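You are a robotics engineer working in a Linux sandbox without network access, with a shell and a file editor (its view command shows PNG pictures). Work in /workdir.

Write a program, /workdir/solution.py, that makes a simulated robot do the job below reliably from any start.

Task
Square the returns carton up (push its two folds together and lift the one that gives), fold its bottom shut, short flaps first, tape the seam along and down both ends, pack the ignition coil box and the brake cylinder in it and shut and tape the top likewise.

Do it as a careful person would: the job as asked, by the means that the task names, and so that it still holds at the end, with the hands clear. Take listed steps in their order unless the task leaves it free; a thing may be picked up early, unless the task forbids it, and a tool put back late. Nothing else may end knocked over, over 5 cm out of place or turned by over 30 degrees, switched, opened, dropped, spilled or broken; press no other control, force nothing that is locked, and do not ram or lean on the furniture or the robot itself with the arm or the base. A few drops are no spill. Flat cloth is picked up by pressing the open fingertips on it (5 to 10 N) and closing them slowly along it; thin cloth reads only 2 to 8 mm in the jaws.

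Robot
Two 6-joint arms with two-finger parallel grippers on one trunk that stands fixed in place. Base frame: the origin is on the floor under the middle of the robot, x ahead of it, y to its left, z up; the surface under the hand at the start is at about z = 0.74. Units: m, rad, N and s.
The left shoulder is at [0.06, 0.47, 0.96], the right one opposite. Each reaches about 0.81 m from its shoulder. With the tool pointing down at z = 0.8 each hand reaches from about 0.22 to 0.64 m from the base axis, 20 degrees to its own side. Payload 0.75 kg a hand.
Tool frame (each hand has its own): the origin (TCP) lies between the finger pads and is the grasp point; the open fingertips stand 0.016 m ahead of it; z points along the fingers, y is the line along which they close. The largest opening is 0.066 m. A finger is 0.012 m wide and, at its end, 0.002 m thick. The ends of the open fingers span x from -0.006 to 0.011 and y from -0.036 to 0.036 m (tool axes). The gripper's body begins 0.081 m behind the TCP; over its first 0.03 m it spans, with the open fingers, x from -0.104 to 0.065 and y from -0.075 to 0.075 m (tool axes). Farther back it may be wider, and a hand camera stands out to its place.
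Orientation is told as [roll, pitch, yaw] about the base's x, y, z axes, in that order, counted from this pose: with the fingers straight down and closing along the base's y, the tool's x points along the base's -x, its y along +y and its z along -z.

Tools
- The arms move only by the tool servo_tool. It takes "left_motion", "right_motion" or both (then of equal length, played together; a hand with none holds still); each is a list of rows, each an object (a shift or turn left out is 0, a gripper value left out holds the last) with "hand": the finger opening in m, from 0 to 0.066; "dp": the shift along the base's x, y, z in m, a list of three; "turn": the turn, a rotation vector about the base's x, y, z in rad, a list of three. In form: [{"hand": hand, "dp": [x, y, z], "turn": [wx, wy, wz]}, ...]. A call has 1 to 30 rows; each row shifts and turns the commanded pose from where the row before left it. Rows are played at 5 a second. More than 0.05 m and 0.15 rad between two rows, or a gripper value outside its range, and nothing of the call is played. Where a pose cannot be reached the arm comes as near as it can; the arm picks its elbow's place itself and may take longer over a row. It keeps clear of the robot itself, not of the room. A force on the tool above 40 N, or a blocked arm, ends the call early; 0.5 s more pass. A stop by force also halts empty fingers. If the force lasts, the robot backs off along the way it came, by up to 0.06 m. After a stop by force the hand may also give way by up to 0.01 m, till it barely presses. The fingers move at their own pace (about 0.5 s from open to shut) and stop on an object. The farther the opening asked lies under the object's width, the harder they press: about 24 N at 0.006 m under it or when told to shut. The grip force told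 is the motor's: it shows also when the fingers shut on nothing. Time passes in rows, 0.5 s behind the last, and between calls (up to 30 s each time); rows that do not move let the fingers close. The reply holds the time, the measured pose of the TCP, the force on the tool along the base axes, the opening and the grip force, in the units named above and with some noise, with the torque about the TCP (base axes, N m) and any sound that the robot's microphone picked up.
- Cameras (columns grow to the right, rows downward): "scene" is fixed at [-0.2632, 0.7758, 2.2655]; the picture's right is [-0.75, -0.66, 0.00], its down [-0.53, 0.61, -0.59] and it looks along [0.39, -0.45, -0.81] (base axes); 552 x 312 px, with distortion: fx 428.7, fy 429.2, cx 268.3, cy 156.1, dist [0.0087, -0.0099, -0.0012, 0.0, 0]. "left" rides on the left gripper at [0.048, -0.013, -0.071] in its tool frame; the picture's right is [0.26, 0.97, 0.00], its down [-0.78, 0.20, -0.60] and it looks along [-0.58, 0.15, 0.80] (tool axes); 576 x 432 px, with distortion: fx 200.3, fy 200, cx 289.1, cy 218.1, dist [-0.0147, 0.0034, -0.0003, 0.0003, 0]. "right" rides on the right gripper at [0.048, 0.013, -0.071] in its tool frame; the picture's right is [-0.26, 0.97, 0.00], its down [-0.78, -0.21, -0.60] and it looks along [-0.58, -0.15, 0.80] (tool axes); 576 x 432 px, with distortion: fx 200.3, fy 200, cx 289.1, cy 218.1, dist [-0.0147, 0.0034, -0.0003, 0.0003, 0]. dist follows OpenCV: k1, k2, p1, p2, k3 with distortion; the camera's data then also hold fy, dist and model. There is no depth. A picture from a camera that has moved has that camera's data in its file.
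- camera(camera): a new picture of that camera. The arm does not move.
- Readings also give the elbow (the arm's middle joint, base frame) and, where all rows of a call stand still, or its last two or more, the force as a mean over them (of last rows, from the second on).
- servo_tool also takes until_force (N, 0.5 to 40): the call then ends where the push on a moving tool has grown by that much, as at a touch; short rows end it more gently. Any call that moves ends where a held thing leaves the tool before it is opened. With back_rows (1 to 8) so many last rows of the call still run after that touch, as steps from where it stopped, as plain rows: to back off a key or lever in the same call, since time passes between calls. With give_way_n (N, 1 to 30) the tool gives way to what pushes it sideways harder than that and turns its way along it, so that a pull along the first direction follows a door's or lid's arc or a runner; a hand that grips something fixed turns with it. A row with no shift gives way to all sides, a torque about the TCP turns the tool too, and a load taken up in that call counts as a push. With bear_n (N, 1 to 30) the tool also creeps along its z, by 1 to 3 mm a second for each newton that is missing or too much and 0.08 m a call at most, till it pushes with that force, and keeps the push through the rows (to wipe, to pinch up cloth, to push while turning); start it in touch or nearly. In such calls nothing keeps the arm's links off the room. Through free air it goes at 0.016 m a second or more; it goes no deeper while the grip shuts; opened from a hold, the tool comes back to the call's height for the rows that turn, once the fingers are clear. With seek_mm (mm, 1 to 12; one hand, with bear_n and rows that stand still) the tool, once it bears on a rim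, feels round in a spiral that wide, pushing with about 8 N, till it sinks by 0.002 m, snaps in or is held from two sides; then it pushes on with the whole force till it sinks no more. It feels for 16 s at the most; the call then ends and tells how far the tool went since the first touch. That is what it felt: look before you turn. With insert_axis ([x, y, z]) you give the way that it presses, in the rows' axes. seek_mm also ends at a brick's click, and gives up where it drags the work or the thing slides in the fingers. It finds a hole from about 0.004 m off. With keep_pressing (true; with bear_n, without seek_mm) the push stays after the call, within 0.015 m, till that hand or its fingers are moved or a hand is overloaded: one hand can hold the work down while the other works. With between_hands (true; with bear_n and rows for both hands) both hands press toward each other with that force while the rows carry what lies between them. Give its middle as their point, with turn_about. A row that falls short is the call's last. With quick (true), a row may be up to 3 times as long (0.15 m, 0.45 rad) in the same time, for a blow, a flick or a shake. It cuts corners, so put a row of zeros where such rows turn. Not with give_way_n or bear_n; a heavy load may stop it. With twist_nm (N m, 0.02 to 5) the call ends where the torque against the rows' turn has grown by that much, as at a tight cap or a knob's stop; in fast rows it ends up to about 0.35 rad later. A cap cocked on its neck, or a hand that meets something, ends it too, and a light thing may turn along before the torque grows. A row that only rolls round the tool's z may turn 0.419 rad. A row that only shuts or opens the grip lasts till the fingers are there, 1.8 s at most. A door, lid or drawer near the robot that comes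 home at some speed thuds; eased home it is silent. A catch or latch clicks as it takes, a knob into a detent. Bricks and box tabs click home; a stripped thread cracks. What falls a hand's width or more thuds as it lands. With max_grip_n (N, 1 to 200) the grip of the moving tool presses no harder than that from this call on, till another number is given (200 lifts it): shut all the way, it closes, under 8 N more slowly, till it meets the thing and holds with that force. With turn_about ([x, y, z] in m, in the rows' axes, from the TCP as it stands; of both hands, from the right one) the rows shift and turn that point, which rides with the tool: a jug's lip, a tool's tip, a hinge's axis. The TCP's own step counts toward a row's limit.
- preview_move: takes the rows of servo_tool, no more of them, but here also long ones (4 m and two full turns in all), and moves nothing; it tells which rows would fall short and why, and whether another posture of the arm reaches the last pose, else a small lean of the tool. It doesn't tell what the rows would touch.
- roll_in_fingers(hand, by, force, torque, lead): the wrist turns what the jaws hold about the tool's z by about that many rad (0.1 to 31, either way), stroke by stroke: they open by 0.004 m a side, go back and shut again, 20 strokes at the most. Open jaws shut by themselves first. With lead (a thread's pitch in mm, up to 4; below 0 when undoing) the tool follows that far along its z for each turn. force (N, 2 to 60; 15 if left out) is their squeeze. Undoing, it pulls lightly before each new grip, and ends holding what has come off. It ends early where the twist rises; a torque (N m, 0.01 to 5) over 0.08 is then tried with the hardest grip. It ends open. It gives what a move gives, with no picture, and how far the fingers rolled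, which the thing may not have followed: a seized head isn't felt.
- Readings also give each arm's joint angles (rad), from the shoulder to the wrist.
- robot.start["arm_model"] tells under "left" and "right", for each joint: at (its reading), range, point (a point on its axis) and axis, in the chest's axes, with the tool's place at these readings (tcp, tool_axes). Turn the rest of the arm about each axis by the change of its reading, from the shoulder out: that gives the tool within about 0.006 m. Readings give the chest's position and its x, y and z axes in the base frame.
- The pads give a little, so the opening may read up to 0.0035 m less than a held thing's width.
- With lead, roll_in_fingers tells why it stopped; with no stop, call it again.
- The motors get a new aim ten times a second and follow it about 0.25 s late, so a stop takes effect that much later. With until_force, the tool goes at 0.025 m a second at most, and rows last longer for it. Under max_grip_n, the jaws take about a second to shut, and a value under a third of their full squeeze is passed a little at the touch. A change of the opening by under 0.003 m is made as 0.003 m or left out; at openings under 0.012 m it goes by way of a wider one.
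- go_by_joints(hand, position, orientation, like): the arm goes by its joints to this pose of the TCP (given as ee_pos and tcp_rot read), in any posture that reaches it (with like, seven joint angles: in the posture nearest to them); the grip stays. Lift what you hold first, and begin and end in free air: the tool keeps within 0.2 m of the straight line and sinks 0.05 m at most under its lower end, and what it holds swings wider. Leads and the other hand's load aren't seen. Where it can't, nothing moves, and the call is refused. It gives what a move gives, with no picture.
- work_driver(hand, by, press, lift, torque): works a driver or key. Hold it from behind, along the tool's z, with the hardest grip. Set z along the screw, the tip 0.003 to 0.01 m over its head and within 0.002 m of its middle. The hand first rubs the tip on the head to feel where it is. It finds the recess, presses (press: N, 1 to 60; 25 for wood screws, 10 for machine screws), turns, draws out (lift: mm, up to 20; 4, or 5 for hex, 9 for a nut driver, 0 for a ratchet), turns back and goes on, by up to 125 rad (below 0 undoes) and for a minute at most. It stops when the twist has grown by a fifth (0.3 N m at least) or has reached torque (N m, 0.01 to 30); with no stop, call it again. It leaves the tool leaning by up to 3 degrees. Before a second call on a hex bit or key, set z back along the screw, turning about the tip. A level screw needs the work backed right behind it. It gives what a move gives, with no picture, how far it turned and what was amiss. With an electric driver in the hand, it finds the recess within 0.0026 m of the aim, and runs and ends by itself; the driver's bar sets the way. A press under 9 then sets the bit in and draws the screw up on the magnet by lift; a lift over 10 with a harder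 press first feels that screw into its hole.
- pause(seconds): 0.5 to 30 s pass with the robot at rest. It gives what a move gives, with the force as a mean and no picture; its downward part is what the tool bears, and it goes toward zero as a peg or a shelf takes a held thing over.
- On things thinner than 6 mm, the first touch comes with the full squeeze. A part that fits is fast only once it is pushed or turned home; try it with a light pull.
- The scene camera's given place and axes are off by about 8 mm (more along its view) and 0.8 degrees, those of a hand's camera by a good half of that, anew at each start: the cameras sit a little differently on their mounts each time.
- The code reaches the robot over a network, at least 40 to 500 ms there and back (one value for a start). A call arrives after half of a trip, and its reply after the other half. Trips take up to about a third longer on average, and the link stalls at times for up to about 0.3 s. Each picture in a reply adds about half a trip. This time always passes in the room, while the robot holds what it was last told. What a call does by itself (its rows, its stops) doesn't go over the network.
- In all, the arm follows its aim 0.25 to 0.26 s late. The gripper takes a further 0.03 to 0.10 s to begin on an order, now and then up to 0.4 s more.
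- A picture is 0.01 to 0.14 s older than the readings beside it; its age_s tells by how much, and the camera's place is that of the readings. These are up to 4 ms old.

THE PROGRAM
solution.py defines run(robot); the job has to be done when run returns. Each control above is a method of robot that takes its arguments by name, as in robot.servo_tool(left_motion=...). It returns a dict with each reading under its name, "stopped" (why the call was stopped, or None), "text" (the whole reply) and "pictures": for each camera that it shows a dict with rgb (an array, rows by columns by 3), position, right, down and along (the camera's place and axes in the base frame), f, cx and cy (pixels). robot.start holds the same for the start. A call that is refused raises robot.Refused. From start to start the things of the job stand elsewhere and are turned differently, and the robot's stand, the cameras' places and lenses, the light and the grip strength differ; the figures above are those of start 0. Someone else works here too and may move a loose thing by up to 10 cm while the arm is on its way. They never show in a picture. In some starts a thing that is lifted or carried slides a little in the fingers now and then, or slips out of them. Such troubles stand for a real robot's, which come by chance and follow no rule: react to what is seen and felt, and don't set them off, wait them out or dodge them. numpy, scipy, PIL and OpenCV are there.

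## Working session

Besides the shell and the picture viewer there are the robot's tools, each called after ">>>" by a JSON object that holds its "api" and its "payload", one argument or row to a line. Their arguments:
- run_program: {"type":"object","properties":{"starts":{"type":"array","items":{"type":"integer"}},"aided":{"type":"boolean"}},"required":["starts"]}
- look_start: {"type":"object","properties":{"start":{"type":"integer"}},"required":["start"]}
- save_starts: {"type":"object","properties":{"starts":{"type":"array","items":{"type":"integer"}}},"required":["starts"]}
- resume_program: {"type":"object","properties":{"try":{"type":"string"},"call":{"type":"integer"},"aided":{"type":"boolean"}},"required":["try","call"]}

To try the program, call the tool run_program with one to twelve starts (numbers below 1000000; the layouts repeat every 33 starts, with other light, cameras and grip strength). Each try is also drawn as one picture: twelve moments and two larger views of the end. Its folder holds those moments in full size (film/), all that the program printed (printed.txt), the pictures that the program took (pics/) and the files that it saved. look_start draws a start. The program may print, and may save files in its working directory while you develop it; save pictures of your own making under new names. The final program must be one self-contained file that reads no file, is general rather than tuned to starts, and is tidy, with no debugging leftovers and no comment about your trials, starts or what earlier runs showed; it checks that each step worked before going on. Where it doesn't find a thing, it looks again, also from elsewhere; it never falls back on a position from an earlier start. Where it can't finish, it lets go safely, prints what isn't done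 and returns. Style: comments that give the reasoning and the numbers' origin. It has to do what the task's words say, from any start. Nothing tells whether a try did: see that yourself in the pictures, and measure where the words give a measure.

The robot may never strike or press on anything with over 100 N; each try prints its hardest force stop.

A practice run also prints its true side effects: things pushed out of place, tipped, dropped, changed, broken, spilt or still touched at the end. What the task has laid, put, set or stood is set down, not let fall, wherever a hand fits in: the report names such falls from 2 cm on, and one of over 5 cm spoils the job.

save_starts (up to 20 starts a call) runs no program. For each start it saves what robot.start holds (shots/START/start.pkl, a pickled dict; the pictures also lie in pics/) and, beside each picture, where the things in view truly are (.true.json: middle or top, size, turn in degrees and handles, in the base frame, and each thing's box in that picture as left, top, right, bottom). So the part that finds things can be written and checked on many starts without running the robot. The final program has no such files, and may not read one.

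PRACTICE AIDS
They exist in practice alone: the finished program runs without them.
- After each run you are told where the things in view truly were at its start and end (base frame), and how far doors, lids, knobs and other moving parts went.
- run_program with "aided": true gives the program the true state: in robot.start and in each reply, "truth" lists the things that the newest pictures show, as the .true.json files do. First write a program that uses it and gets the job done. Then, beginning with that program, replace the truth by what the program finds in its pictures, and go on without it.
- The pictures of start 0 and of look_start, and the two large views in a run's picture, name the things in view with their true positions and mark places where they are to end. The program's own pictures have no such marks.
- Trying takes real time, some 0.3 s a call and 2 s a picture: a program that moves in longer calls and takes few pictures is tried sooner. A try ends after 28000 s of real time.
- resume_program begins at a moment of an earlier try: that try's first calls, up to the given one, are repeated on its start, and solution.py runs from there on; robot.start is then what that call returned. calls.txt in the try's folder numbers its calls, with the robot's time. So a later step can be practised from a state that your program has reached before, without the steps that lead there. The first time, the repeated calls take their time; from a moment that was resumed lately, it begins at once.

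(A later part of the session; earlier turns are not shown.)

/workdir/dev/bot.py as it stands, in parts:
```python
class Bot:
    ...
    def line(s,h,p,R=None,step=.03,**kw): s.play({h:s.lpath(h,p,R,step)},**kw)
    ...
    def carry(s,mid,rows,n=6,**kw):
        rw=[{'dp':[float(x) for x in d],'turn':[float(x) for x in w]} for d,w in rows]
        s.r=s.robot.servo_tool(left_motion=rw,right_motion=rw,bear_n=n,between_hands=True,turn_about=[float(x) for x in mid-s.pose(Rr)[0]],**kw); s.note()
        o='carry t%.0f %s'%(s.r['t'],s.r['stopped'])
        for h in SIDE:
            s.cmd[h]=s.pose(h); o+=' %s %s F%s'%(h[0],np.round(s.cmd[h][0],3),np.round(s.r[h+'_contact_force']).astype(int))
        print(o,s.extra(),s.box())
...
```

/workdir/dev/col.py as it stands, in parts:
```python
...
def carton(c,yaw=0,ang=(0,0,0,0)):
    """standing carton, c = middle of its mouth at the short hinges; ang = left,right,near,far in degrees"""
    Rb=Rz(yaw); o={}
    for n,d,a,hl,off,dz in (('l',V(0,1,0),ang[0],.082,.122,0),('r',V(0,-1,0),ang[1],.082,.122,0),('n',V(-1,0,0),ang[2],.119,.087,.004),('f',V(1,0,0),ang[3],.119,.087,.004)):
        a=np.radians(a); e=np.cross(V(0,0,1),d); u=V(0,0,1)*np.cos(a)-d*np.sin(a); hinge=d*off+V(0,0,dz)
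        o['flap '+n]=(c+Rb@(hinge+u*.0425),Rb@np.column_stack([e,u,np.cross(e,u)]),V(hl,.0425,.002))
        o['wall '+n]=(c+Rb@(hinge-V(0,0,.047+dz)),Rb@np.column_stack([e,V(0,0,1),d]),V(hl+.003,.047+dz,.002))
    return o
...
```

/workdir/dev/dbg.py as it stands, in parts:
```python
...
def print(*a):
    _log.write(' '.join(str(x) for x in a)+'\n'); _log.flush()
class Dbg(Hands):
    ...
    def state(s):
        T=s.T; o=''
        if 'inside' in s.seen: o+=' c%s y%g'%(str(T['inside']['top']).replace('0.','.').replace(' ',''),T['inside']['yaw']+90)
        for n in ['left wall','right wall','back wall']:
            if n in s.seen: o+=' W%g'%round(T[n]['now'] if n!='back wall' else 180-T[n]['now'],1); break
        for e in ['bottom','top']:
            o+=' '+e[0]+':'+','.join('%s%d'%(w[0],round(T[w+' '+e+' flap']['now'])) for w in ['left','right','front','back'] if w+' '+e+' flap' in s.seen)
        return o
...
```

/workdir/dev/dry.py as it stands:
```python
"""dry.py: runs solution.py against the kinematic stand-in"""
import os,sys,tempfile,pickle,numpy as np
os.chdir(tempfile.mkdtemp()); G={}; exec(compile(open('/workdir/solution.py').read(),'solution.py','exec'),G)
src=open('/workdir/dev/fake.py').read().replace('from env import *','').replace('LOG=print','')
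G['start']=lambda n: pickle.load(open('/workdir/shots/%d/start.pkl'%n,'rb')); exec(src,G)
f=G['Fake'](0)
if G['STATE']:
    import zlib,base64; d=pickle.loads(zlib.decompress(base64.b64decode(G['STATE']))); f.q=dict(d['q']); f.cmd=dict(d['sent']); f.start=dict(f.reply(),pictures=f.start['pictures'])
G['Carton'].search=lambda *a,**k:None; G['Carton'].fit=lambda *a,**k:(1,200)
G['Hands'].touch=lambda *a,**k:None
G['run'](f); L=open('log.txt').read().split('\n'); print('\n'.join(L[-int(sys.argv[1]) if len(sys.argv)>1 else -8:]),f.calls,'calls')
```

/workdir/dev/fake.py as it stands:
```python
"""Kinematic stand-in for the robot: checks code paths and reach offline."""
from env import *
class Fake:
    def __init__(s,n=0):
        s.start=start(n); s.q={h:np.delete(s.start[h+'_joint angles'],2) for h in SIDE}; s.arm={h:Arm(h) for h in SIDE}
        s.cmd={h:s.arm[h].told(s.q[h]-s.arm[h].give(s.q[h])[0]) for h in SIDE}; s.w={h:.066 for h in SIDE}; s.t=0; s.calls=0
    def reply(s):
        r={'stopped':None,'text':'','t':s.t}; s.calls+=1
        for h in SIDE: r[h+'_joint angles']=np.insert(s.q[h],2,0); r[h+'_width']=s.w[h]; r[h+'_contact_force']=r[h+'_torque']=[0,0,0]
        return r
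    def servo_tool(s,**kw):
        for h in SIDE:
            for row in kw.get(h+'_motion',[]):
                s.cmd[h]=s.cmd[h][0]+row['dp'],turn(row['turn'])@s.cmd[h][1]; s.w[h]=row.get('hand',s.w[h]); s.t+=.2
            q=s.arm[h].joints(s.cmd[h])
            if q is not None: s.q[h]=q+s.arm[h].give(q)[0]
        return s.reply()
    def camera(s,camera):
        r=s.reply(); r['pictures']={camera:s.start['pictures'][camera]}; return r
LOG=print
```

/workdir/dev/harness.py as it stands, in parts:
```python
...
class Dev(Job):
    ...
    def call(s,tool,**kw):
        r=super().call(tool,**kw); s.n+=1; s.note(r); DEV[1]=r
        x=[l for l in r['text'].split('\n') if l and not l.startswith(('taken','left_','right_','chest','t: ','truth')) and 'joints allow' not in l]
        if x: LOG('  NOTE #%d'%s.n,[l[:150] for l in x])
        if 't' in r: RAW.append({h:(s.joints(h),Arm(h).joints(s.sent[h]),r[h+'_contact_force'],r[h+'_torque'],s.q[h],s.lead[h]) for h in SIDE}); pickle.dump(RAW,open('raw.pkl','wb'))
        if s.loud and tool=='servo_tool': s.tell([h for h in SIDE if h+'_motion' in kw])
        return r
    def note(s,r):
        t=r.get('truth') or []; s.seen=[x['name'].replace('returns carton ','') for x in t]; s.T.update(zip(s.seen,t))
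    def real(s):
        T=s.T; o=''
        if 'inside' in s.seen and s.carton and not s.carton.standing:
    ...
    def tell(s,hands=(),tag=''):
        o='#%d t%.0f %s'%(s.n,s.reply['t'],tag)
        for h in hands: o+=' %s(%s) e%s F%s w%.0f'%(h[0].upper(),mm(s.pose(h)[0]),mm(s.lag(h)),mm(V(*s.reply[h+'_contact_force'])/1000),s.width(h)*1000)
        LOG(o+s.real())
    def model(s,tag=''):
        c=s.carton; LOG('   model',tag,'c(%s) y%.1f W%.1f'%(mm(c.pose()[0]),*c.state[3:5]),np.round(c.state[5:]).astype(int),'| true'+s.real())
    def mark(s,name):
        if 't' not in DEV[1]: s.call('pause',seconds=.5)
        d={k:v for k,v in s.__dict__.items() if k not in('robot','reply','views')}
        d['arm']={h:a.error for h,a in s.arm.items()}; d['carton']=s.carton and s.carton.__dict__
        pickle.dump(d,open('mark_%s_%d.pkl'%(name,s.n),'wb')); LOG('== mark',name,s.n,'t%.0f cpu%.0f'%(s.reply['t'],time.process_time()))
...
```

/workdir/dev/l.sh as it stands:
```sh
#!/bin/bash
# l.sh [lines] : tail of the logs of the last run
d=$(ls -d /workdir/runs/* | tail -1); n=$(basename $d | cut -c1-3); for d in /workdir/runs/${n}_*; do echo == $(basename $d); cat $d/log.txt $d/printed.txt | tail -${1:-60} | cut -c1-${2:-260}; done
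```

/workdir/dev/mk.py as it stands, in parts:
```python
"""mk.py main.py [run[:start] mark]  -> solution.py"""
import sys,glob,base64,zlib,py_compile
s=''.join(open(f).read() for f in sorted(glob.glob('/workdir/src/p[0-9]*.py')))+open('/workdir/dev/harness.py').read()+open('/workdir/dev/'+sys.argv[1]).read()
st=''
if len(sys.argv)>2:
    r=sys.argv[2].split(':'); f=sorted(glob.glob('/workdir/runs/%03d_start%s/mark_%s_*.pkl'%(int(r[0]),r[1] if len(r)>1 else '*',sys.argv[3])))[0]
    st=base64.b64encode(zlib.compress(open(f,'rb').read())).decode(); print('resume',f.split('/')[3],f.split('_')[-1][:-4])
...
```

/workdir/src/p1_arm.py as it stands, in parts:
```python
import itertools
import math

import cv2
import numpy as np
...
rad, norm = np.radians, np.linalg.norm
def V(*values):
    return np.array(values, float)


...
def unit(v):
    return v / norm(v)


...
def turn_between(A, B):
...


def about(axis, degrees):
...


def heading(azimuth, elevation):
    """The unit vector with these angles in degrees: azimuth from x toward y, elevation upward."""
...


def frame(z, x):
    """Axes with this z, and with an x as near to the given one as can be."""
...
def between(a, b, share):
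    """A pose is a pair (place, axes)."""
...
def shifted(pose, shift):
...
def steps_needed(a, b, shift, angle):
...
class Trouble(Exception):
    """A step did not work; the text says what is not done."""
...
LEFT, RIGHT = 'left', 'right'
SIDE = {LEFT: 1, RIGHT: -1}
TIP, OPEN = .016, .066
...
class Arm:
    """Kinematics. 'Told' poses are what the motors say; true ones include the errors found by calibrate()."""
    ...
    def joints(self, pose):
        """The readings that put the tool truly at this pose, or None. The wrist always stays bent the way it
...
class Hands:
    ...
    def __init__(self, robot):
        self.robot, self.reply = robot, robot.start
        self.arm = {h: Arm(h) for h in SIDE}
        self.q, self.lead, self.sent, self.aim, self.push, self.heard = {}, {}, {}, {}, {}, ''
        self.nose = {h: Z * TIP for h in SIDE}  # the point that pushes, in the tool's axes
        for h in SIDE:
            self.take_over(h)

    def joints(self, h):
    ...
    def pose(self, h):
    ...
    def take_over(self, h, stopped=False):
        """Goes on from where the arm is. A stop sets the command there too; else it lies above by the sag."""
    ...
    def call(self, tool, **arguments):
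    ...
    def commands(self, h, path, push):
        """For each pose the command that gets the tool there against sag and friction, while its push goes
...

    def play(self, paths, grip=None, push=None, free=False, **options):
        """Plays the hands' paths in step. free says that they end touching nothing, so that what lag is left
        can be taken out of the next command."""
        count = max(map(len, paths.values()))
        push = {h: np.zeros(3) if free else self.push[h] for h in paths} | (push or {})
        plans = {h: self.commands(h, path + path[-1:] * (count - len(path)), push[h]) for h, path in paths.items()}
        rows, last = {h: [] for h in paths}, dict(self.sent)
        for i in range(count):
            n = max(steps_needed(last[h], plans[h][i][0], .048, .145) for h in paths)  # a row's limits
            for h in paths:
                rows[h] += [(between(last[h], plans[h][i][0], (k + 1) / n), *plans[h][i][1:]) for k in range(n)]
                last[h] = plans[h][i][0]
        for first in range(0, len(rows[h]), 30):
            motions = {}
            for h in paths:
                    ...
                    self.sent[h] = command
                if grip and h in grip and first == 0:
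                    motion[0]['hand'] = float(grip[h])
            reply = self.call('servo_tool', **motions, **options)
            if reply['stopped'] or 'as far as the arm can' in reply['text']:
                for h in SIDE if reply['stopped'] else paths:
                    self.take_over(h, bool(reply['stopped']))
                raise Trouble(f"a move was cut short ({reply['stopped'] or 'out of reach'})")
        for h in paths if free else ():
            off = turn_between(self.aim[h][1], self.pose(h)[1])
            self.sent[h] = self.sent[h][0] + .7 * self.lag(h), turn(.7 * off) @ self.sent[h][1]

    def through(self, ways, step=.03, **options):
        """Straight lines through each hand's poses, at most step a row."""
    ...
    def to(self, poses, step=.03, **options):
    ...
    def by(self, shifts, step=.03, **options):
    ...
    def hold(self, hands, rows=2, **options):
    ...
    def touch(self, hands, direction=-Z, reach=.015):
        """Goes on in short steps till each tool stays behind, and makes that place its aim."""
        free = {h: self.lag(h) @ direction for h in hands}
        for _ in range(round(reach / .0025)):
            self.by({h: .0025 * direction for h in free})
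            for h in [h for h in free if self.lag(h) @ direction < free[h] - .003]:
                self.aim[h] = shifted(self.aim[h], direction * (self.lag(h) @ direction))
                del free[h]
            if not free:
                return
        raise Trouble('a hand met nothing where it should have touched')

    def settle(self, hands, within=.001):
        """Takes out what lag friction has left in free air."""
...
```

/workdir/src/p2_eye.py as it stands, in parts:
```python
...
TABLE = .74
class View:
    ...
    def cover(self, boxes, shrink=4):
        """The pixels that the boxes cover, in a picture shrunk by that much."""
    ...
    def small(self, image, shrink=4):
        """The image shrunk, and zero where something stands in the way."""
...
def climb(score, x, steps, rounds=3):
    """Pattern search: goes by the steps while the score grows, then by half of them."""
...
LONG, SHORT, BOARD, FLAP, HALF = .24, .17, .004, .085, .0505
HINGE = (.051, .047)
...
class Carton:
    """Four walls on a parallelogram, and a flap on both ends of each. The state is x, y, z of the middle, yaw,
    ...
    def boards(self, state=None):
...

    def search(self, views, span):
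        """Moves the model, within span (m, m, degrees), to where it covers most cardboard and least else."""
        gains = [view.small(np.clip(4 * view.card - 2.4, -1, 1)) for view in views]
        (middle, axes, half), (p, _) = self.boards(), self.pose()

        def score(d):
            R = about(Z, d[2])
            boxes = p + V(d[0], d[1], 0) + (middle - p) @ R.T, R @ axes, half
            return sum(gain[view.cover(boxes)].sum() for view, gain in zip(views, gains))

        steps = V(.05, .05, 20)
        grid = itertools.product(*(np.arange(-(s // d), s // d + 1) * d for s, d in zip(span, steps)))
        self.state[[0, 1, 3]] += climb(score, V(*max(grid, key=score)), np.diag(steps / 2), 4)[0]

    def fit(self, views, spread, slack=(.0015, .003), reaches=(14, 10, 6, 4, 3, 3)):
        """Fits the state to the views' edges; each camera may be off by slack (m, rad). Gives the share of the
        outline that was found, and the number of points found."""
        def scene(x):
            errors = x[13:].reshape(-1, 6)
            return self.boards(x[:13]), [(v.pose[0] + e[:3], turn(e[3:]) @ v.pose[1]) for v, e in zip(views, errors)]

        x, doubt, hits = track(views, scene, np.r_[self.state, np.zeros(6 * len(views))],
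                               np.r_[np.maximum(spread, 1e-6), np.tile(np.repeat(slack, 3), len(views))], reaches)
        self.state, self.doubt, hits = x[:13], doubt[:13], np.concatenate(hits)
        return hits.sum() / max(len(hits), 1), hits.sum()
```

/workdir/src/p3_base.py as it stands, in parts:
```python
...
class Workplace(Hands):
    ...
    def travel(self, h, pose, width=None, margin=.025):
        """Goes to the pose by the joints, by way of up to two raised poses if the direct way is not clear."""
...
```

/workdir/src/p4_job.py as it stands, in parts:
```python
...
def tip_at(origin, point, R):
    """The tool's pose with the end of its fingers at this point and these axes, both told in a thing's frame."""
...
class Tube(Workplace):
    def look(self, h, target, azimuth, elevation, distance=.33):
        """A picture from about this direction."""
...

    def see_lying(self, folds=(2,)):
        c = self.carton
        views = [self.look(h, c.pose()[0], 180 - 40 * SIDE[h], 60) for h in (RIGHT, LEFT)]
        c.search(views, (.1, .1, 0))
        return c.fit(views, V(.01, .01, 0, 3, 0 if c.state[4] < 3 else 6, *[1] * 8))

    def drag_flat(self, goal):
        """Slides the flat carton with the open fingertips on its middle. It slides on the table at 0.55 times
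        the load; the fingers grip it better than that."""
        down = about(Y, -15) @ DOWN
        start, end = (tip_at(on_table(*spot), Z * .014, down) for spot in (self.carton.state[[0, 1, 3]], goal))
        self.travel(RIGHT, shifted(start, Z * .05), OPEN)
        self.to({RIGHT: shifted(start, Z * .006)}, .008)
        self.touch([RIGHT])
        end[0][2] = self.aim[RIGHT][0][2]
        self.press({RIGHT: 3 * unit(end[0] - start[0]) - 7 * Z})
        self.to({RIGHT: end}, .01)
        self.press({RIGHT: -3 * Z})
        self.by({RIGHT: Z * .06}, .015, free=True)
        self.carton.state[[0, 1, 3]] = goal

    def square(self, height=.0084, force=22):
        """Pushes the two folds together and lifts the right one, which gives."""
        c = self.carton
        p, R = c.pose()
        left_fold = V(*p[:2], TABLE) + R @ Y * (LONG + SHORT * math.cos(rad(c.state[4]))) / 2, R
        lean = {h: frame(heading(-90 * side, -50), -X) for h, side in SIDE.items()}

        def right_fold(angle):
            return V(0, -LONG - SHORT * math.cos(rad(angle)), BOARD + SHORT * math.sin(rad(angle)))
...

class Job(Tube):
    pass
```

View /workdir/view/a.png

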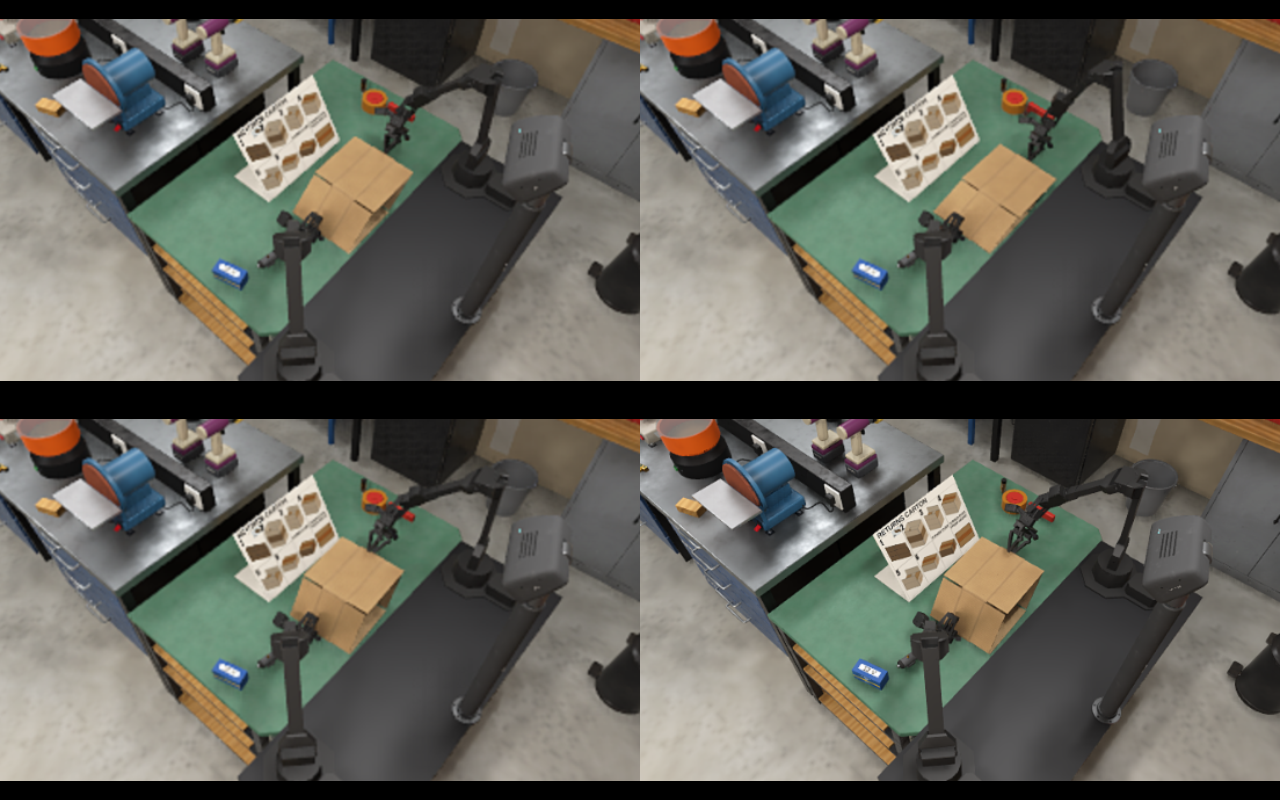

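```bash
cd /workdir; python3 - <<'E'
p='src/p1_arm.py'; s=open(p).read()
s=s.replace('''                del free[h]
''','''                self.q[h] = self.arm[h].joints(self.aim[h])
                del free[h]
''')
open(p,'w').write(s)
p='src/p2_eye.py'; s=open(p).read()
old=s[s.index('    def search(self, views, span):'):s.index('    def fit(self')]
new='''    def search(self, views, span, folds=None):
        """Moves the model, within span (m, m, degrees), to where it covers most cardboard and least else."""
        gains = [view.small(np.clip(4 * view.card - 2.4, -1, 1)) for view in views]
        steps, found = V(.05, .05, 20), []

        def score(d):
            R = about(Z, d[2])
            boxes = p + V(d[0], d[1], 0) + (middle - p) @ R.T, R @ axes, half
            return sum(gain[view.cover(boxes)].sum() for view, gain in zip(views, gains))

        for self.state[4] in folds or self.state[4:5].copy():
            (middle, axes, half), (p, _) = self.boards(), self.pose()
            grid = itertools.product(*(np.arange(-(s // d), s // d + 1) * d for s, d in zip(span, steps)))
            found.append((*climb(score, V(*max(grid, key=score)), np.diag(steps / 2), 4), self.state[4]))
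        shift, _, self.state[4] = max(found, key=lambda entry: entry[1])
        self.state[[0, 1, 3]] += shift

'''
s=s.replace(old,new); open(p,'w').write(s)
p='src/p4_job.py'; s=open(p).read()
old=s[s.index('    def see_lying'):s.index('    def drag_flat')]
s=s.replace(old,'''    def see_lying(self, folds=(2,)):
        c = self.carton
        views = [self.look(h, c.pose()[0], 180 - 40 * SIDE[h], 55, .36) for h in (RIGHT, LEFT)]
        c.search(views, (.1, .1, 0), folds)
        return c.fit(views, V(.01, .01, 0, 3, 5 * (len(folds) > 1), *[1] * 8))

''')
s=s.replace("3 * unit(end[0] - start[0]) - 7 * Z","5 * unit(end[0] - start[0]) - 10 * Z")
old=s[s.index('    def square('):s.index('class Job(')]
s=s.replace(old,'''    def folds(self):
        """A frame on the table at the lying carton's left fold, and where in it the right fold is at an angle."""
        p, R = self.carton.pose()
        origin = V(*p[:2], TABLE) + R @ Y * (LONG + SHORT * math.cos(rad(self.carton.state[4]))) / 2, R
        return origin, lambda angle: V(0, -LONG - SHORT * math.cos(rad(angle)), BOARD + SHORT * math.sin(rad(angle)))

    def set_fold(self, origin, angle):
        self.carton.state[:2] = (origin[0] - origin[1] @ Y * (LONG + SHORT * math.cos(rad(angle))) / 2)[:2]
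        self.carton.state[4] = angle

    def fingertips_down(self, origin, places):
        """Sets shut fingertips on the table just outside these places; gives their poses moved in to the places."""
        poses = {h: tip_at(origin, place, frame(heading(-90 * SIDE[h], -50), -X)) for h, place in places.items()}
        out = {h: SIDE[h] * origin[1][:, 1] for h in places}
        for h in places:
            self.travel(h, shifted(poses[h], .012 * out[h] + .04 * Z), 0)
        self.to({h: shifted(poses[h], .008 * out[h] + .006 * Z) for h in places}, .006)
        self.touch(places)
        return {h: (V(*poses[h][0][:2], self.aim[h][0][2]), poses[h][1]) for h in places}

    def open_flat(self, height=.0084, force=22):
        """Pushes the two folds together and lifts the right one, which gives. The push has a lever of only
        3.5 mm on the creases, so it must go into the lower board on the left and the upper one on the right."""
        origin, fold = self.folds()
        R = origin[1]
        poses = self.fingertips_down(origin, {LEFT: Y * .003, RIGHT: Y * (fold(2)[1] - .003)})

        def lifted(angle):
            return shifted(poses[RIGHT], Z * height + R @ (fold(angle) - fold(2)))

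        self.to({LEFT: shifted(poses[LEFT], R @ V(0, .004, .001)), RIGHT: shifted(lifted(2), -.004 * R[:, 1])}, .003,
                free=True)
        self.settle([RIGHT])
        for angle, push in ((2, 3), (2, 10), (3, force), (12, force), (25, .6 * force), (40, 6), (55, 4), (70, 3), (85, 3)):
            self.to({LEFT: poses[LEFT], RIGHT: lifted(angle)}, .006, push={h: -push * SIDE[h] * R[:, 1] for h in SIDE})
        self.hold([RIGHT], 20)
        self.through({RIGHT: [shifted(lifted(a), -.004 * Z) for a in (70, 55, 40, 28)]}, .008, push={RIGHT: 0 * Z})
        self.by({h: R @ V(0, .04 * SIDE[h], .01) for h in SIDE}, .01, free=True)
        self.by({h: Z * .08 for h in SIDE}, free=True)
        self.set_fold(origin, 25)

    def overfold(self):
        """The creases spring back by about 45 degrees, so the tube is folded on to its stop at 135. The open jaws
        straddle the right fold and press the tube on the table, since the left hand has to make way."""
        origin, fold = self.folds()
        R, start, width = origin[1], self.carton.state[4], .05

        def straddle(angle, back=0.):
            axes, half = frame(heading(90, -max(45, angle / 2)), -X), rad(max(angle, 90) / 2)
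            depth = width / 2 / math.tan(half) - BOARD / math.sin(half)
            return tip_at(origin, fold(angle) + (depth - back) * axes[:, 2], axes)

        stop = self.fingertips_down(origin, {LEFT: Y * .005})[LEFT]
        self.to({LEFT: shifted(stop, Z * .001)}, .003)
        self.travel(RIGHT, straddle(start, .06), width)
        self.to({RIGHT: straddle(start, .005)}, .01, free=True)
        self.through({RIGHT: [straddle(a, .003) for a in np.linspace(start, max(start, 75), 5)]}, .008, push={RIGHT: 3 * R[:, 1]})
        self.through({RIGHT: [straddle(a) for a in (88, 95)]}, .006, push={RIGHT: 3 * R[:, 1] - 8 * Z})
        self.by({LEFT: R @ V(0, .04, .04)}, .02, free=True)
        self.by({LEFT: R @ V(0, .1, .1)}, free=True)
        self.through({RIGHT: [straddle(a) for a in (105, 115, 125, 135)]}, .006, push={RIGHT: 2 * R[:, 1] - 10 * Z})
        self.hold([RIGHT], 25)
        self.through({RIGHT: [straddle(a) for a in (125, 115, 105, 97)]}, .006, push={RIGHT: -3 * Z})
        self.to({RIGHT: straddle(88, .01)}, .004, free=True)
        self.to({RIGHT: straddle(88, .08)}, .015, free=True)
        self.set_fold(origin, 88)


''')
open(p,'w').write(s)
E
cat > dev/m4.py <<'E'
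def main(s):
    s.drag_flat((.35,-.175,0)); s.tell([RIGHT])
    LOG(s.see_lying()); s.model(); s.mark('dragged'); s.loud=True
    s.open_flat(); s.loud=False
    LOG(s.see_lying(range(2,60,8))); s.model(); s.mark('opened'); s.loud=True
    s.overfold(); s.loud=False
    LOG(s.see_lying(range(20,110,10))); s.model(); s.mark('square')
E
cd dev; python3 mk.py m4.py 62:0 cal && python3 dry.py 4
```

```text
resume 062_start0 52
(1, 200)
   model  c(350,-93,829) y0.0 W88.0 [0 0 0 0 0 0 0 0] | true b: t:
== mark square 103 t95 cpu2
 52 calls
```

>>> {"api": "resume_program", "payload": {
  "try": "062_start0",
  "call": 52,
  "aided": true
}}

```text
start 0: the program ran to its end; ended at 202 s after 57 calls; force stops 0; side effects: returns right is still touched; returns back is still touched; picture: runs/069_start0/film.png
truly, at the start (base frame, m): returns carton middle [0.352, -0.065, 0.742], turned -90.0 degrees; ignition coil box middle [0.461, 0.373, 0.767], turned -166.0 degrees; returns carton inside top [0.307, -0.065, 0.828], turned -90.0 degrees; brake cylinder middle [0.409, 0.245, 0.763], turned 80.0 degrees; returns carton left wall middle [0.352, -0.03, 0.749], turned to 2.0 degrees (shut 90.0, open 0.0); returns carton left bottom flap middle [0.262, -0.03, 0.749], turned to 0.0 degrees (shut 90.0, open 0.0); returns carton front bottom flap middle [0.258, -0.065, 0.742], turned to 0.0 degrees (shut 90.0, open 0.0); returns carton left top flap middle [0.442, -0.03, 0.749], turned to 0.0 degrees (shut 90.0, open 0.0); returns carton front top flap middle [0.446, -0.065, 0.742], turned to 0.0 degrees (shut 90.0, open 0.0); returns carton back wall middle [0.352, -0.235, 0.752], turned to 178.0 degrees (shut 90.0, open 0.0); returns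 carton back bottom flap middle [0.258, -0.235, 0.752], turned to 0.0 degrees (shut 90.0, open 0.0); returns carton back top flap middle [0.446, -0.235, 0.752], turned to 0.0 degrees (shut 90.0, open 0.0); carton leaflet middle [0.682, -0.15, 0.873], turned -90.0 degrees
truly, at the end (base frame, m): returns carton middle [0.355, -0.092, 0.742], turned -92.0 degrees; ignition coil box middle [0.461, 0.373, 0.767], turned -166.0 degrees; returns carton inside top [0.31, -0.09, 0.828], turned -92.0 degrees; brake cylinder middle [0.409, 0.245, 0.763], turned 80.0 degrees; returns carton right wall middle [0.353, -0.163, 0.813], turned to 126.2 degrees (shut 90.0, open 0.0); returns carton right bottom flap middle [0.263, -0.16, 0.813], turned to -0.0 degrees (shut 90.0, open 0.0); returns carton back wall middle [0.358, 0.009, 0.882], turned to 53.8 degrees (shut 90.0, open 0.0); returns carton right top flap middle [0.443, -0.165, 0.813], turned to -0.0 degrees (shut 90.0, open 0.0); returns carton left wall middle [0.36, 0.08, 0.811], turned to 126.2 degrees (shut 90.0, open 0.0); returns carton back bottom flap middle [0.264, 0.012, 0.882], turned to 0.0 degrees (shut 90.0, open 0.0); returns carton left bottom flap middle [0.27, 0.083, 0.811], turned to 0.0 degrees (shut 90.0, open 0.0); returns carton back top flap middle [0.452, 0.006, 0.882], turned to 0.0 degrees (shut 90.0, open 0.0); returns carton left top flap middle [0.45, 0.078, 0.811], turned to 0.0 degrees (shut 90.0, open 0.0); returns carton front bottom flap middle [0.261, -0.089, 0.742], turned to 0.1 degrees (shut 90.0, open 0.0); returns carton front top flap middle [0.449, -0.094, 0.742], turned to 0.1 degrees (shut 90.0, open 0.0); carton leaflet middle [0.682, -0.15, 0.873], turned -90.0 degrees
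truly, parts that move: returns carton left wall turns from 90 (shut) to 0 (open) degrees: 2 at the start, 2 to 126.2 on the way, 126.2 at the end; returns carton left bottom flap turns from 90 (shut) to 0 (open) degrees: 0 at the start, 0 to 0 on the way, 0 at the end; returns carton front bottom flap turns from 90 (shut) to 0 (open) degrees: 0 at the start, 0 to 0.1 on the way, 0.1 at the end; returns carton left top flap turns from 90 (shut) to 0 (open) degrees: 0 at the start, 0 to 0 on the way, 0 at the end; returns carton front top flap turns from 90 (shut) to 0 (open) degrees: 0 at the start, 0 to 0.1 on the way, 0.1 at the end; returns carton back wall turns from 90 (shut) to 0 (open) degrees: 178 at the start, 53.8 to 178 on the way, 53.8 at the end; returns carton back bottom flap turns from 90 (shut) to 0 (open) degrees: 0 at the start, 0 to 0 on the way, 0 at the end; returns carton back top flap turns from 90 (shut) to 0 (open) degrees: 0 at the start, 0 to 0 on the way, 0 at the end
```

```bash
cd /workdir/dev; ./l.sh 70 135 | sed 's/ b:.*//' | awk 'NR<6 || NR>16'
```

```text
== 069_start0
#62 t114  R(347,-176,830) e1,-1,-1 F0,0,-5 w66 c(347,-171,828) y0 W2
(np.float64(0.8955223880597015), np.int64(120))
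   model  c(350,-171,747) y0.4 W2.0 [0 0 0 0 0 0 0 0] | true c(347,-171,828) y0 W2
== mark dragged 67 t123 cpu1
#79 t139  L(347,45,756) e-1,-2,1 F-4,8,3 w0 R(351,-388,762) e-1,1,0 F5,-4,-4 w0 c(348,-172,829) y1 W2
#80 t140  L(348,45,756) e0,-3,1 F-5,10,3 w0 R(351,-389,762) e-1,0,0 F3,-6,-6 w0 c(349,-172,829) y1 W2
#81 t141  L(351,45,757) e2,-3,2 F-3,18,3 w0 R(351,-389,766) e-1,0,1 F5,-13,-1 w0 c(348,-173,829) y0 W3.2
#82 t142  L(352,44,758) e3,-4,3 F-3,16,2 w0 R(351,-385,793) e0,0,1 F5,-13,-4 w0 c(349,-172,829) y0 W12.5
#83 t144  L(351,44,758) e2,-3,3 F-3,11,2 w0 R(351,-373,830) e-1,1,1 F4,-7,-3 w0 c(348,-166,829) y0 W25.8
#84 t146  L(352,44,757) e3,-4,2 F0,4,0 w0 R(351,-351,865) e0,-1,-1 F-1,-4,-6 w0 c(349,-155,829) y0 W40
#85 t149  L(352,44,756) e3,-3,1 F2,1,2 w0 R(352,-318,895) e1,-1,-1 F0,-3,-4 w0 c(351,-138,828) y1 W55
#86 t151  L(352,45,756) e3,-3,1 F-1,4,0 w0 R(351,-279,915) e0,-2,-1 F0,-3,-3 w0 c(351,-119,829) y1 W69.8
#87 t153  L(352,45,756) e3,-3,1 F-1,5,4 w0 R(351,-234,926) e0,0,0 F-5,-5,2 w0 c(350,-96,829) y1 W85.4
#88 t158  R(351,-233,926) e0,1,0 F-4,-3,3 w0 c(350,-96,829) y1 W85.7
#89 t163  R(353,-372,831) e1,-2,-1 F1,0,3 w0 c(353,-164,828) y0 W26.2
#90 t165  L(348,86,765) e-1,-1,0 F5,-5,-5 w0 R(350,-410,841) e-1,-1,-2 F-1,1,-4 w0 c(353,-164,828) y0 W26
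#91 t166  L(349,86,843) e0,-1,-2 F0,0,-4 w0 R(352,-410,923) e0,-1,1 F0,1,-4 w0 c(353,-164,828) y0 W26
(np.float64(0.9112903225806451), np.int64(113))
   model  c(355,-165,781) y-0.1 W26.0 [ 0  0  0  0  0  0 -1  0] | true c(353,-164,828) y0 W26
== mark opened 96 t174 cpu2
#97 t177  L(358,61,791) e3,2,-1 F1,-1,3 w0 c(353,-164,828) y0 W26
#98 t179  L(356,56,759) e1,1,1 F-4,4,4 w0 c(353,-164,828) y0 W26
#99 t180  L(355,55,756) e0,0,0 F-4,4,4 w0 c(353,-164,828) y0 W26
#100 t181  L(356,55,756) e0,0,2 F-5,6,8 w0 c(353,-164,828) y0 W26
#101 t181  L(356,53,756) e1,-1,5 F-8,9,12 w0 c(353,-164,828) y0 W26
#102 t183  L(355,47,758) e0,1,1 F-4,5,4 w0 c(353,-164,828) y0 W26
#103 t186  R(354,-402,858) e0,0,-1 F2,0,3 w50 c(353,-164,828) y0 W26
#104 t188  R(354,-362,820) e-1,1,0 F2,-2,3 w50 c(353,-164,828) y0 W26
#105 t193  R(356,-252,907) e1,1,-1 F2,-1,-4 w50 c(354,-117,829) y0 W70.8
#106 t195  R(358,-196,911) e3,-4,-1 F-6,-11,12 w52 c(359,-82,829) y-1 W91.8
#107 t197  L(356,86,797) e1,-1,1 F4,-5,-6 w0 c(360,-81,828) y-2 W93.3
#108 t198  L(356,185,898) e1,-2,1 F6,-4,-3 w0 c(360,-81,828) y-2 W93.4
  NOTE #109 ['stopped in row 15 (right hand): the held thing left the tool; the commanded pose is now the measured one']
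#109 t202  R(353,-115,887) e-2,-23,13 F-2,-2,1 w50 c(357,-41,828) y-2 W126.2
fold
    self.through({RIGHT: [straddle(a) for a in (105, 115, 125, 135)]}, .006, push={RIGHT: 2 * R[:, 1] - 10 * Z})
  File "solution.py", line 270, in through
    self.play({h: path[1:] for h, path in paths.items()}, **options)
  File "solution.py", line 257, in play
    raise Trouble(f"a move was cut short ({reply['stopped'] or 'out of reach'})")
<run_path>.Trouble: a move was cut short (stopped in row 15 (right hand): the held thing left the tool; the commanded pose is now the m

#109 t202  L(355,185,898) e0,0,0 F2,0,1 w0 R(353,-115,887) e0,0,0 F-2,-2,1 w50 c(357,-41,828) y-2 W126.2
```

```bash
cd /workdir; python3 - <<'E'
p='src/p1_arm.py'; s=open(p).read()
old=s[s.index('        rows, last = {h: [] for h in paths}, dict(self.sent)'):s.index('        for h in paths if free else ():')]
new='''        self.send({h: [entry[0] for entry in plan] for h, plan in plans.items()}, grip or {}, options)
        for h, plan in plans.items():
            _, self.q[h], self.lead[h], self.aim[h], self.push[h] = plan[-1]
'''
s=s.replace(old,new)
s=s.replace('''    def play(self, paths''','''    def send(self, commands, grip, options):
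        """Sends the commands as rows within the servo's limits. The servo also stops where it thinks that a held
        thing has left the fingers; if they only brushed something, both hands take up their commands again."""
        rows, before = [dict(self.sent)], dict(self.sent)
        for i in range(len(next(iter(commands.values())))):
            last = rows[-1]
            n = max(steps_needed(last[h], commands[h][i], .048, .145) for h in commands)
            rows += [{h: between(last[h], commands[h][i], (k + 1) / n) for h in commands} for k in range(n)]
        for first in range(1, len(rows), 30):
            motions = {h + '_motion': [] for h in commands}
            for row, h in itertools.product(rows[first:first + 30], commands):
                motions[h + '_motion'].append({'dp': (row[h][0] - self.sent[h][0]).tolist(),
                                               'turn': turn_between(self.sent[h][1], row[h][1]).tolist()})
                self.sent[h] = row[h]
            for h in grip if first == 1 else ():
                motions[h + '_motion'][0]['hand'] = float(grip[h])
            reply = self.call('servo_tool', **motions, **options)
            if reply['stopped'] or 'as far as the arm can' in reply['text']:
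                kept = dict(self.aim), dict(self.push)
                for h in SIDE if reply['stopped'] else commands:
                    self.take_over(h, bool(reply['stopped']))
                left = re.search(r'row (\\d+) \\((\\w+) hand\\): the held thing left', reply['stopped'] or '')
                if not left or left[2] in self.holding:
                    raise Trouble(f"a move was cut short ({reply['stopped'] or 'out of reach'})")
                self.aim, self.push = kept
                rest = rows[min(first + int(left[1]) - 1, len(rows) - 1):]
                return self.send({h: [row.get(h, before[h]) for row in rest] for h in SIDE}, {}, options)

    def play(self, paths''')
s=s.replace("import math\n","import math\nimport re\n")
s=s.replace("        self.nose = {h","        self.holding = set()  # the hands that are meant to have something between their fingers\n        self.nose = {h")
open(p,'w').write(s)
p='src/p4_job.py'; s=open(p).read()
s=s.replace("R, start, width = origin[1], self.carton.state[4], .05","R, start = origin[1], self.carton.state[4]").replace("depth = width / 2","depth = OPEN / 2").replace("straddle(start, .06), width)","straddle(start, .07), OPEN)")
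s=s.replace("straddle(start, .005)}","straddle(start, .01)}").replace("straddle(a, .003) for a in np.linspace","straddle(a, .005) for a in np.linspace")
s=s.replace("for a in (88, 95)]}, .006, push={RIGHT: 3 * R[:, 1] - 8 * Z})","for a in (85, 92)]}, .006, push={RIGHT: R[:, 1] - 8 * Z})")
s=s.replace('''class Job(Tube):''','''    def carry(self, spot, angle):
        """Takes the carton between both hands by its end walls, turns it by the angle about its long axis (the
        side that faces the robot goes up) and stands it on the spot. The open fingertips of a hand lie 66 mm apart
        on a wall, so friction turns the carton with them. Near the table the hands lean about that line."""
        c = self.carton
        p, R = c.pose()
        height = HINGE[0] + (BOARD / 2 if c.standing else FLAP)
        goal, reach = V(*spot[:2], TABLE + height), LONG / 2 + BOARD
        grip = Z * (-.02 if c.standing else .02)  # toward what is up at the low end of the way

        def hands(middle, yaw, turned, lean=0, out=0.):
            axes = about(Z, yaw) @ about(Y, turned)
            tools = {h: frame(-Y * side, Z if c.standing else -Z) for h, side in SIDE.items()}
            return {h: tip_at((middle, axes), grip + Y * side * (reach + out), about(X, side * lean) @ tools[h])
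                    for h, side in SIDE.items()}

        def squeeze(yaw):
            return {h: -8 * side * heading(yaw + 90, 0) for h, side in SIDE.items()}

        yaw, high = c.state[3], TABLE + .2
        for h, pose in hands(p + Z * .01, yaw, 0, 22, .04).items():
            self.travel(h, pose, OPEN)
        self.to(hands(p, yaw, 0, 22, .008), .01, free=True)
        self.to(hands(p, yaw, 0, 22), .003, push=squeeze(yaw))
        self.hold(SIDE, 3)
        self.to(hands(V(*p[:2], high), yaw, 0), .012)
        middle = V((p[0] + goal[0]) / 2, (p[1] + goal[1]) / 2, high)
        for share in np.linspace(0, 1, 7)[1:]:
            now = yaw + share * (spot[2] - yaw)
            self.to(hands(V(*(p + share * (goal - p))[:2], high), now, share * angle), .015, push=squeeze(now))
        lean = -22 * (angle == 180)
        self.to(hands(goal + Z * .015, spot[2], angle, lean), .01)
        self.to(hands(goal - Z * .003, spot[2], angle, lean), .003)
        self.to(hands(goal, spot[2], angle, lean, .01), .003, free=True)
        self.to(hands(goal + Z * .02, spot[2], angle, lean, .05), .015, free=True)
        self.carton = Carton(*spot, True, c.state[4], lower=90 if c.standing else 0)


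class Job(Tube):''').replace("        self.set_fold(origin, 88)\n\n\n    def carry","        self.set_fold(origin, 88)\n\n    def carry").replace("        middle = V((p[0] + goal[0]) / 2, (p[1] + goal[1]) / 2, high)\n","")
s=s.replace('''    def drag_flat''','''    def see_standing(self, spread=3):
        c = self.carton
        views = [self.look(h, c.pose()[0] + Z * .05, 180 - 50 * SIDE[h], 48, .33) for h in (RIGHT, LEFT)]
        c.search(views, (.05, .05, 0))
        return c.fit(views, V(.01, .01, .002, 3, 4, *[1] * 4, *[spread] * 4))

    def drag_flat''')
open(p,'w').write(s)
E
cat > dev/m4.py <<'E'
def main(s):
    s.loud=True
    s.overfold(); s.loud=False
    LOG(s.see_lying(range(20,110,10))); s.model(); s.mark('square'); s.loud=True
    s.carry((.34,-.03,0),90); s.loud=False
    LOG(s.see_standing()); s.model(); s.mark('up')
E
cd dev; python3 mk.py m4.py 69:0 opened && python3 dry.py 8
```

```text
resume 069_start0 96
#127 t64  L(358,105,894) e-2,-5,-46 F0,0,0 w66 R(356,-164,892) e-4,6,-48 F0,0,0 w66 b: t:
#128 t66  L(358,105,876) e-2,-5,-15 F0,0,0 w66 R(356,-164,874) e-4,6,-17 F0,0,0 w66 b: t:
#129 t68  L(360,122,886) e0,12,13 F0,0,0 w66 R(359,-182,883) e-1,-12,10 F0,0,0 w66 b: t:
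#130 t69  L(360,161,898) e0,41,22 F0,0,0 w66 R(359,-220,897) e-1,-40,21 F0,0,0 w66 b: t:
(1, 200)
   model  c(340,-30,876) y0.0 W88.0 [0 0 0 0 0 0 0 0] | true b: t:
== mark up 134 t80 cpu2
 39 calls
```

```bash
cd /workdir/dev; cat > a.py <<'E'
from env import *
for h,side in SIDE.items():
    a=Arm(h)
    for standing,yb,z0 in [(False,-.09,.83),(True,-.2,.876)]:
      for turned,lean,z,y in ([(0,22,z0,yb),(0,0,.94,yb),(45,0,.94,-.06),(90,0,.94,-.03),(90,0,.876,-.03)] if not standing else [(0,22,z0,yb),(0,0,.94,yb),(90,0,.94,-.1),(180,0,.94,-.03),(180,-22,.793,-.03)]):
        R=about(X,side*lean)@frame(-Y*side,Z if standing else -Z)
        q=a.joints(tip_at((V(.345,y,z),about(Y,turned)),Z*(-.02 if standing else .02)+Y*side*.124,R))
        print(h,standing,turned,lean,None if q is None else np.round(q,2))
E
python3 a.py
```

```text
left False 0 22 [ 0.69  0.55  2.02  1.96  0.88 -2.58]
left False 0 0 [ 0.66  0.45  2.06  2.13  1.21 -2.62]
left False 45 0 [ 0.57  0.46  2.09  2.06  1.27 -1.84]
left False 90 0 [ 0.48  0.48  2.13  2.    1.33 -1.09]
left False 90 0 [ 0.48  0.68  2.09  2.03  1.4  -1.24]
left True 0 22 [0.88 0.7  1.67 1.97 0.7  0.77]
left True 0 0 [0.86 0.71 1.72 2.29 1.06 0.51]
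left True 90 0 [0.72 0.49 2.1  2.21 1.22 2.  ]
left True 180 0 [ 0.51  0.39  2.2   2.02  1.31 -2.65]
left True 180 -22 [ 0.55  0.61  2.14  1.94  1.01 -2.75]
right False 0 22 [ 0.19  0.42  2.33  1.6   1.14 -2.72]
right False 0 0 [ 0.14  0.32  2.35  1.7   1.51 -2.67]
right False 45 0 [ 0.23  0.37  2.27  1.77  1.46 -1.87]
right False 90 0 [ 0.32  0.44  2.22  1.85  1.43 -1.11]
right False 90 0 [ 0.32  0.65  2.18  1.87  1.48 -1.28]
right True 0 22 [-0.19  0.4   2.34  1.25  1.29  0.41]
right True 0 0 [-0.24  0.47  2.32  1.34  1.65  0.35]
right True 90 0 [0.11 0.36 2.42 1.68 1.53 1.93]
right True 180 0 [ 0.34  0.34  2.29  1.87  1.41 -2.66]
right True 180 -22 [ 0.39  0.58  2.25  1.82  1.09 -2.81]
```

```bash
cd /workdir/dev; python3 - <<'E'
s=open('harness.py').read()
s=s.replace("""        if s.loud and tool=='servo_tool': s.tell([h for h in SIDE if h+'_motion' in kw])
        return r
""","""        return r
    def play(s,paths,*a,**k):
        super().play(paths,*a,**k)
        if s.loud: s.tell([h for h in SIDE if h in paths])
""")
s=s.replace("""        if 't' in r: RAW.append({h:(s.joints(h),Arm(h).joints(s.sent[h]),r[h+'_contact_force'],r[h+'_torque'],s.q[h],s.lead[h]) for h in SIDE}); pickle.dump(RAW,open('raw.pkl','wb'))
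""","")
open('harness.py','w').write(s)
p='../src/p4_job.py'; s=open(p).read()
s=s.replace("lean = -22 * (angle == 180)","lean = -22 * c.standing")
open(p,'w').write(s)
E
python3 mk.py m4.py 69:0 opened && python3 dry.py 5
```

```text
resume 069_start0 96
#130 t69  L(360,161,898) e0,1,2 F0,0,0 w66 R(359,-220,897) e-1,0,1 F0,0,0 w66 b: t:
(1, 200)
   model  c(340,-30,876) y0.0 W88.0 [0 0 0 0 0 0 0 0] | true b: t:
== mark up 134 t80 cpu2
 39 calls
```

>>> {"api": "resume_program", "payload": {
  "try": "069_start0",
  "call": 96,
  "aided": true
}}

```text
start 0: the program ran to its end; ended at 270 s after 43 calls; force stops 0; side effects: none; picture: runs/070_start0/film.png
truly, at the start (base frame, m): returns carton middle [0.352, -0.065, 0.742], turned -90.0 degrees; ignition coil box middle [0.461, 0.373, 0.767], turned -166.0 degrees; returns carton inside top [0.307, -0.065, 0.828], turned -90.0 degrees; brake cylinder middle [0.409, 0.245, 0.763], turned 80.0 degrees; returns carton left wall middle [0.352, -0.03, 0.749], turned to 2.0 degrees (shut 90.0, open 0.0); returns carton left bottom flap middle [0.262, -0.03, 0.749], turned to 0.0 degrees (shut 90.0, open 0.0); returns carton front bottom flap middle [0.258, -0.065, 0.742], turned to 0.0 degrees (shut 90.0, open 0.0); returns carton left top flap middle [0.442, -0.03, 0.749], turned to 0.0 degrees (shut 90.0, open 0.0); returns carton front top flap middle [0.446, -0.065, 0.742], turned to 0.0 degrees (shut 90.0, open 0.0); returns carton back wall middle [0.352, -0.235, 0.752], turned to 178.0 degrees (shut 90.0, open 0.0); returns carton back bottom flap middle [0.258, -0.235, 0.752], turned to 0.0 degrees (shut 90.0, open 0.0); returns carton back top flap middle [0.446, -0.235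, 0.752], turned to 0.0 degrees (shut 90.0, open 0.0); carton leaflet middle [0.682, -0.15, 0.873], turned -90.0 degrees
truly, at the end (base frame, m): returns carton middle [0.231, -0.03, 0.876], turned -90.0 degrees; ignition coil box middle [0.461, 0.373, 0.767], turned -166.0 degrees; returns carton inside top [0.318, -0.03, 0.921], turned -90.0 degrees; brake cylinder middle [0.409, 0.245, 0.763], turned 80.0 degrees; returns carton left bottom flap middle [0.318, 0.091, 0.966], turned to 0.0 degrees (shut 90.0, open 0.0); returns carton right bottom flap middle [0.318, -0.153, 0.966], turned to -0.0 degrees (shut 90.0, open 0.0); returns carton front bottom flap middle [0.231, -0.03, 0.97], turned to 0.1 degrees (shut 90.0, open 0.0); returns carton back bottom flap middle [0.405, -0.032, 0.97], turned to 0.0 degrees (shut 90.0, open 0.0); returns carton left wall middle [0.318, 0.091, 0.876], turned to 89.4 degrees (shut 90.0, open 0.0); returns carton right wall middle [0.318, -0.153, 0.876], turned to 89.4 degrees (shut 90.0, open 0.0); returns carton back wall middle [0.405, -0.032, 0.876], turned to 90.6 degrees (shut 90.0, open 0.0); returns carton left top flap middle [0.318, 0.091, 0.787], turned to 0.0 degrees (shut 90.0, open 0.0); returns carton right top flap middle [0.318, -0.153, 0.787], turned to -0.0 degrees (shut 90.0, open 0.0); returns carton front top flap middle [0.231, -0.03, 0.783], turned to 0.4 degrees (shut 90.0, open 0.0); returns carton back top flap middle [0.405, -0.032, 0.783], turned to 0.0 degrees (shut 90.0, open 0.0)
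truly, parts that move: returns carton left wall turns from 90 (shut) to 0 (open) degrees: 2 at the start, 2 to 135 on the way, 89.4 at the end; returns carton left bottom flap turns from 90 (shut) to 0 (open) degrees: 0 at the start, 0 to 0 on the way, 0 at the end; returns carton front bottom flap turns from 90 (shut) to 0 (open) degrees: 0 at the start, 0 to 0.1 on the way, 0.1 at the end; returns carton left top flap turns from 90 (shut) to 0 (open) degrees: 0 at the start, 0 to 0 on the way, 0 at the end; returns carton front top flap turns from 90 (shut) to 0 (open) degrees: 0 at the start, 0 to 0.4 on the way, 0.4 at the end; returns carton back wall turns from 90 (shut) to 0 (open) degrees: 178 at the start, 45 to 178 on the way, 90.6 at the end; returns carton back bottom flap turns from 90 (shut) to 0 (open) degrees: 0 at the start, 0 to 0 on the way, 0 at the end; returns carton back top flap turns from 90 (shut) to 0 (open) degrees: 0 at the start, 0 to 0 on the way, 0 at the end
```

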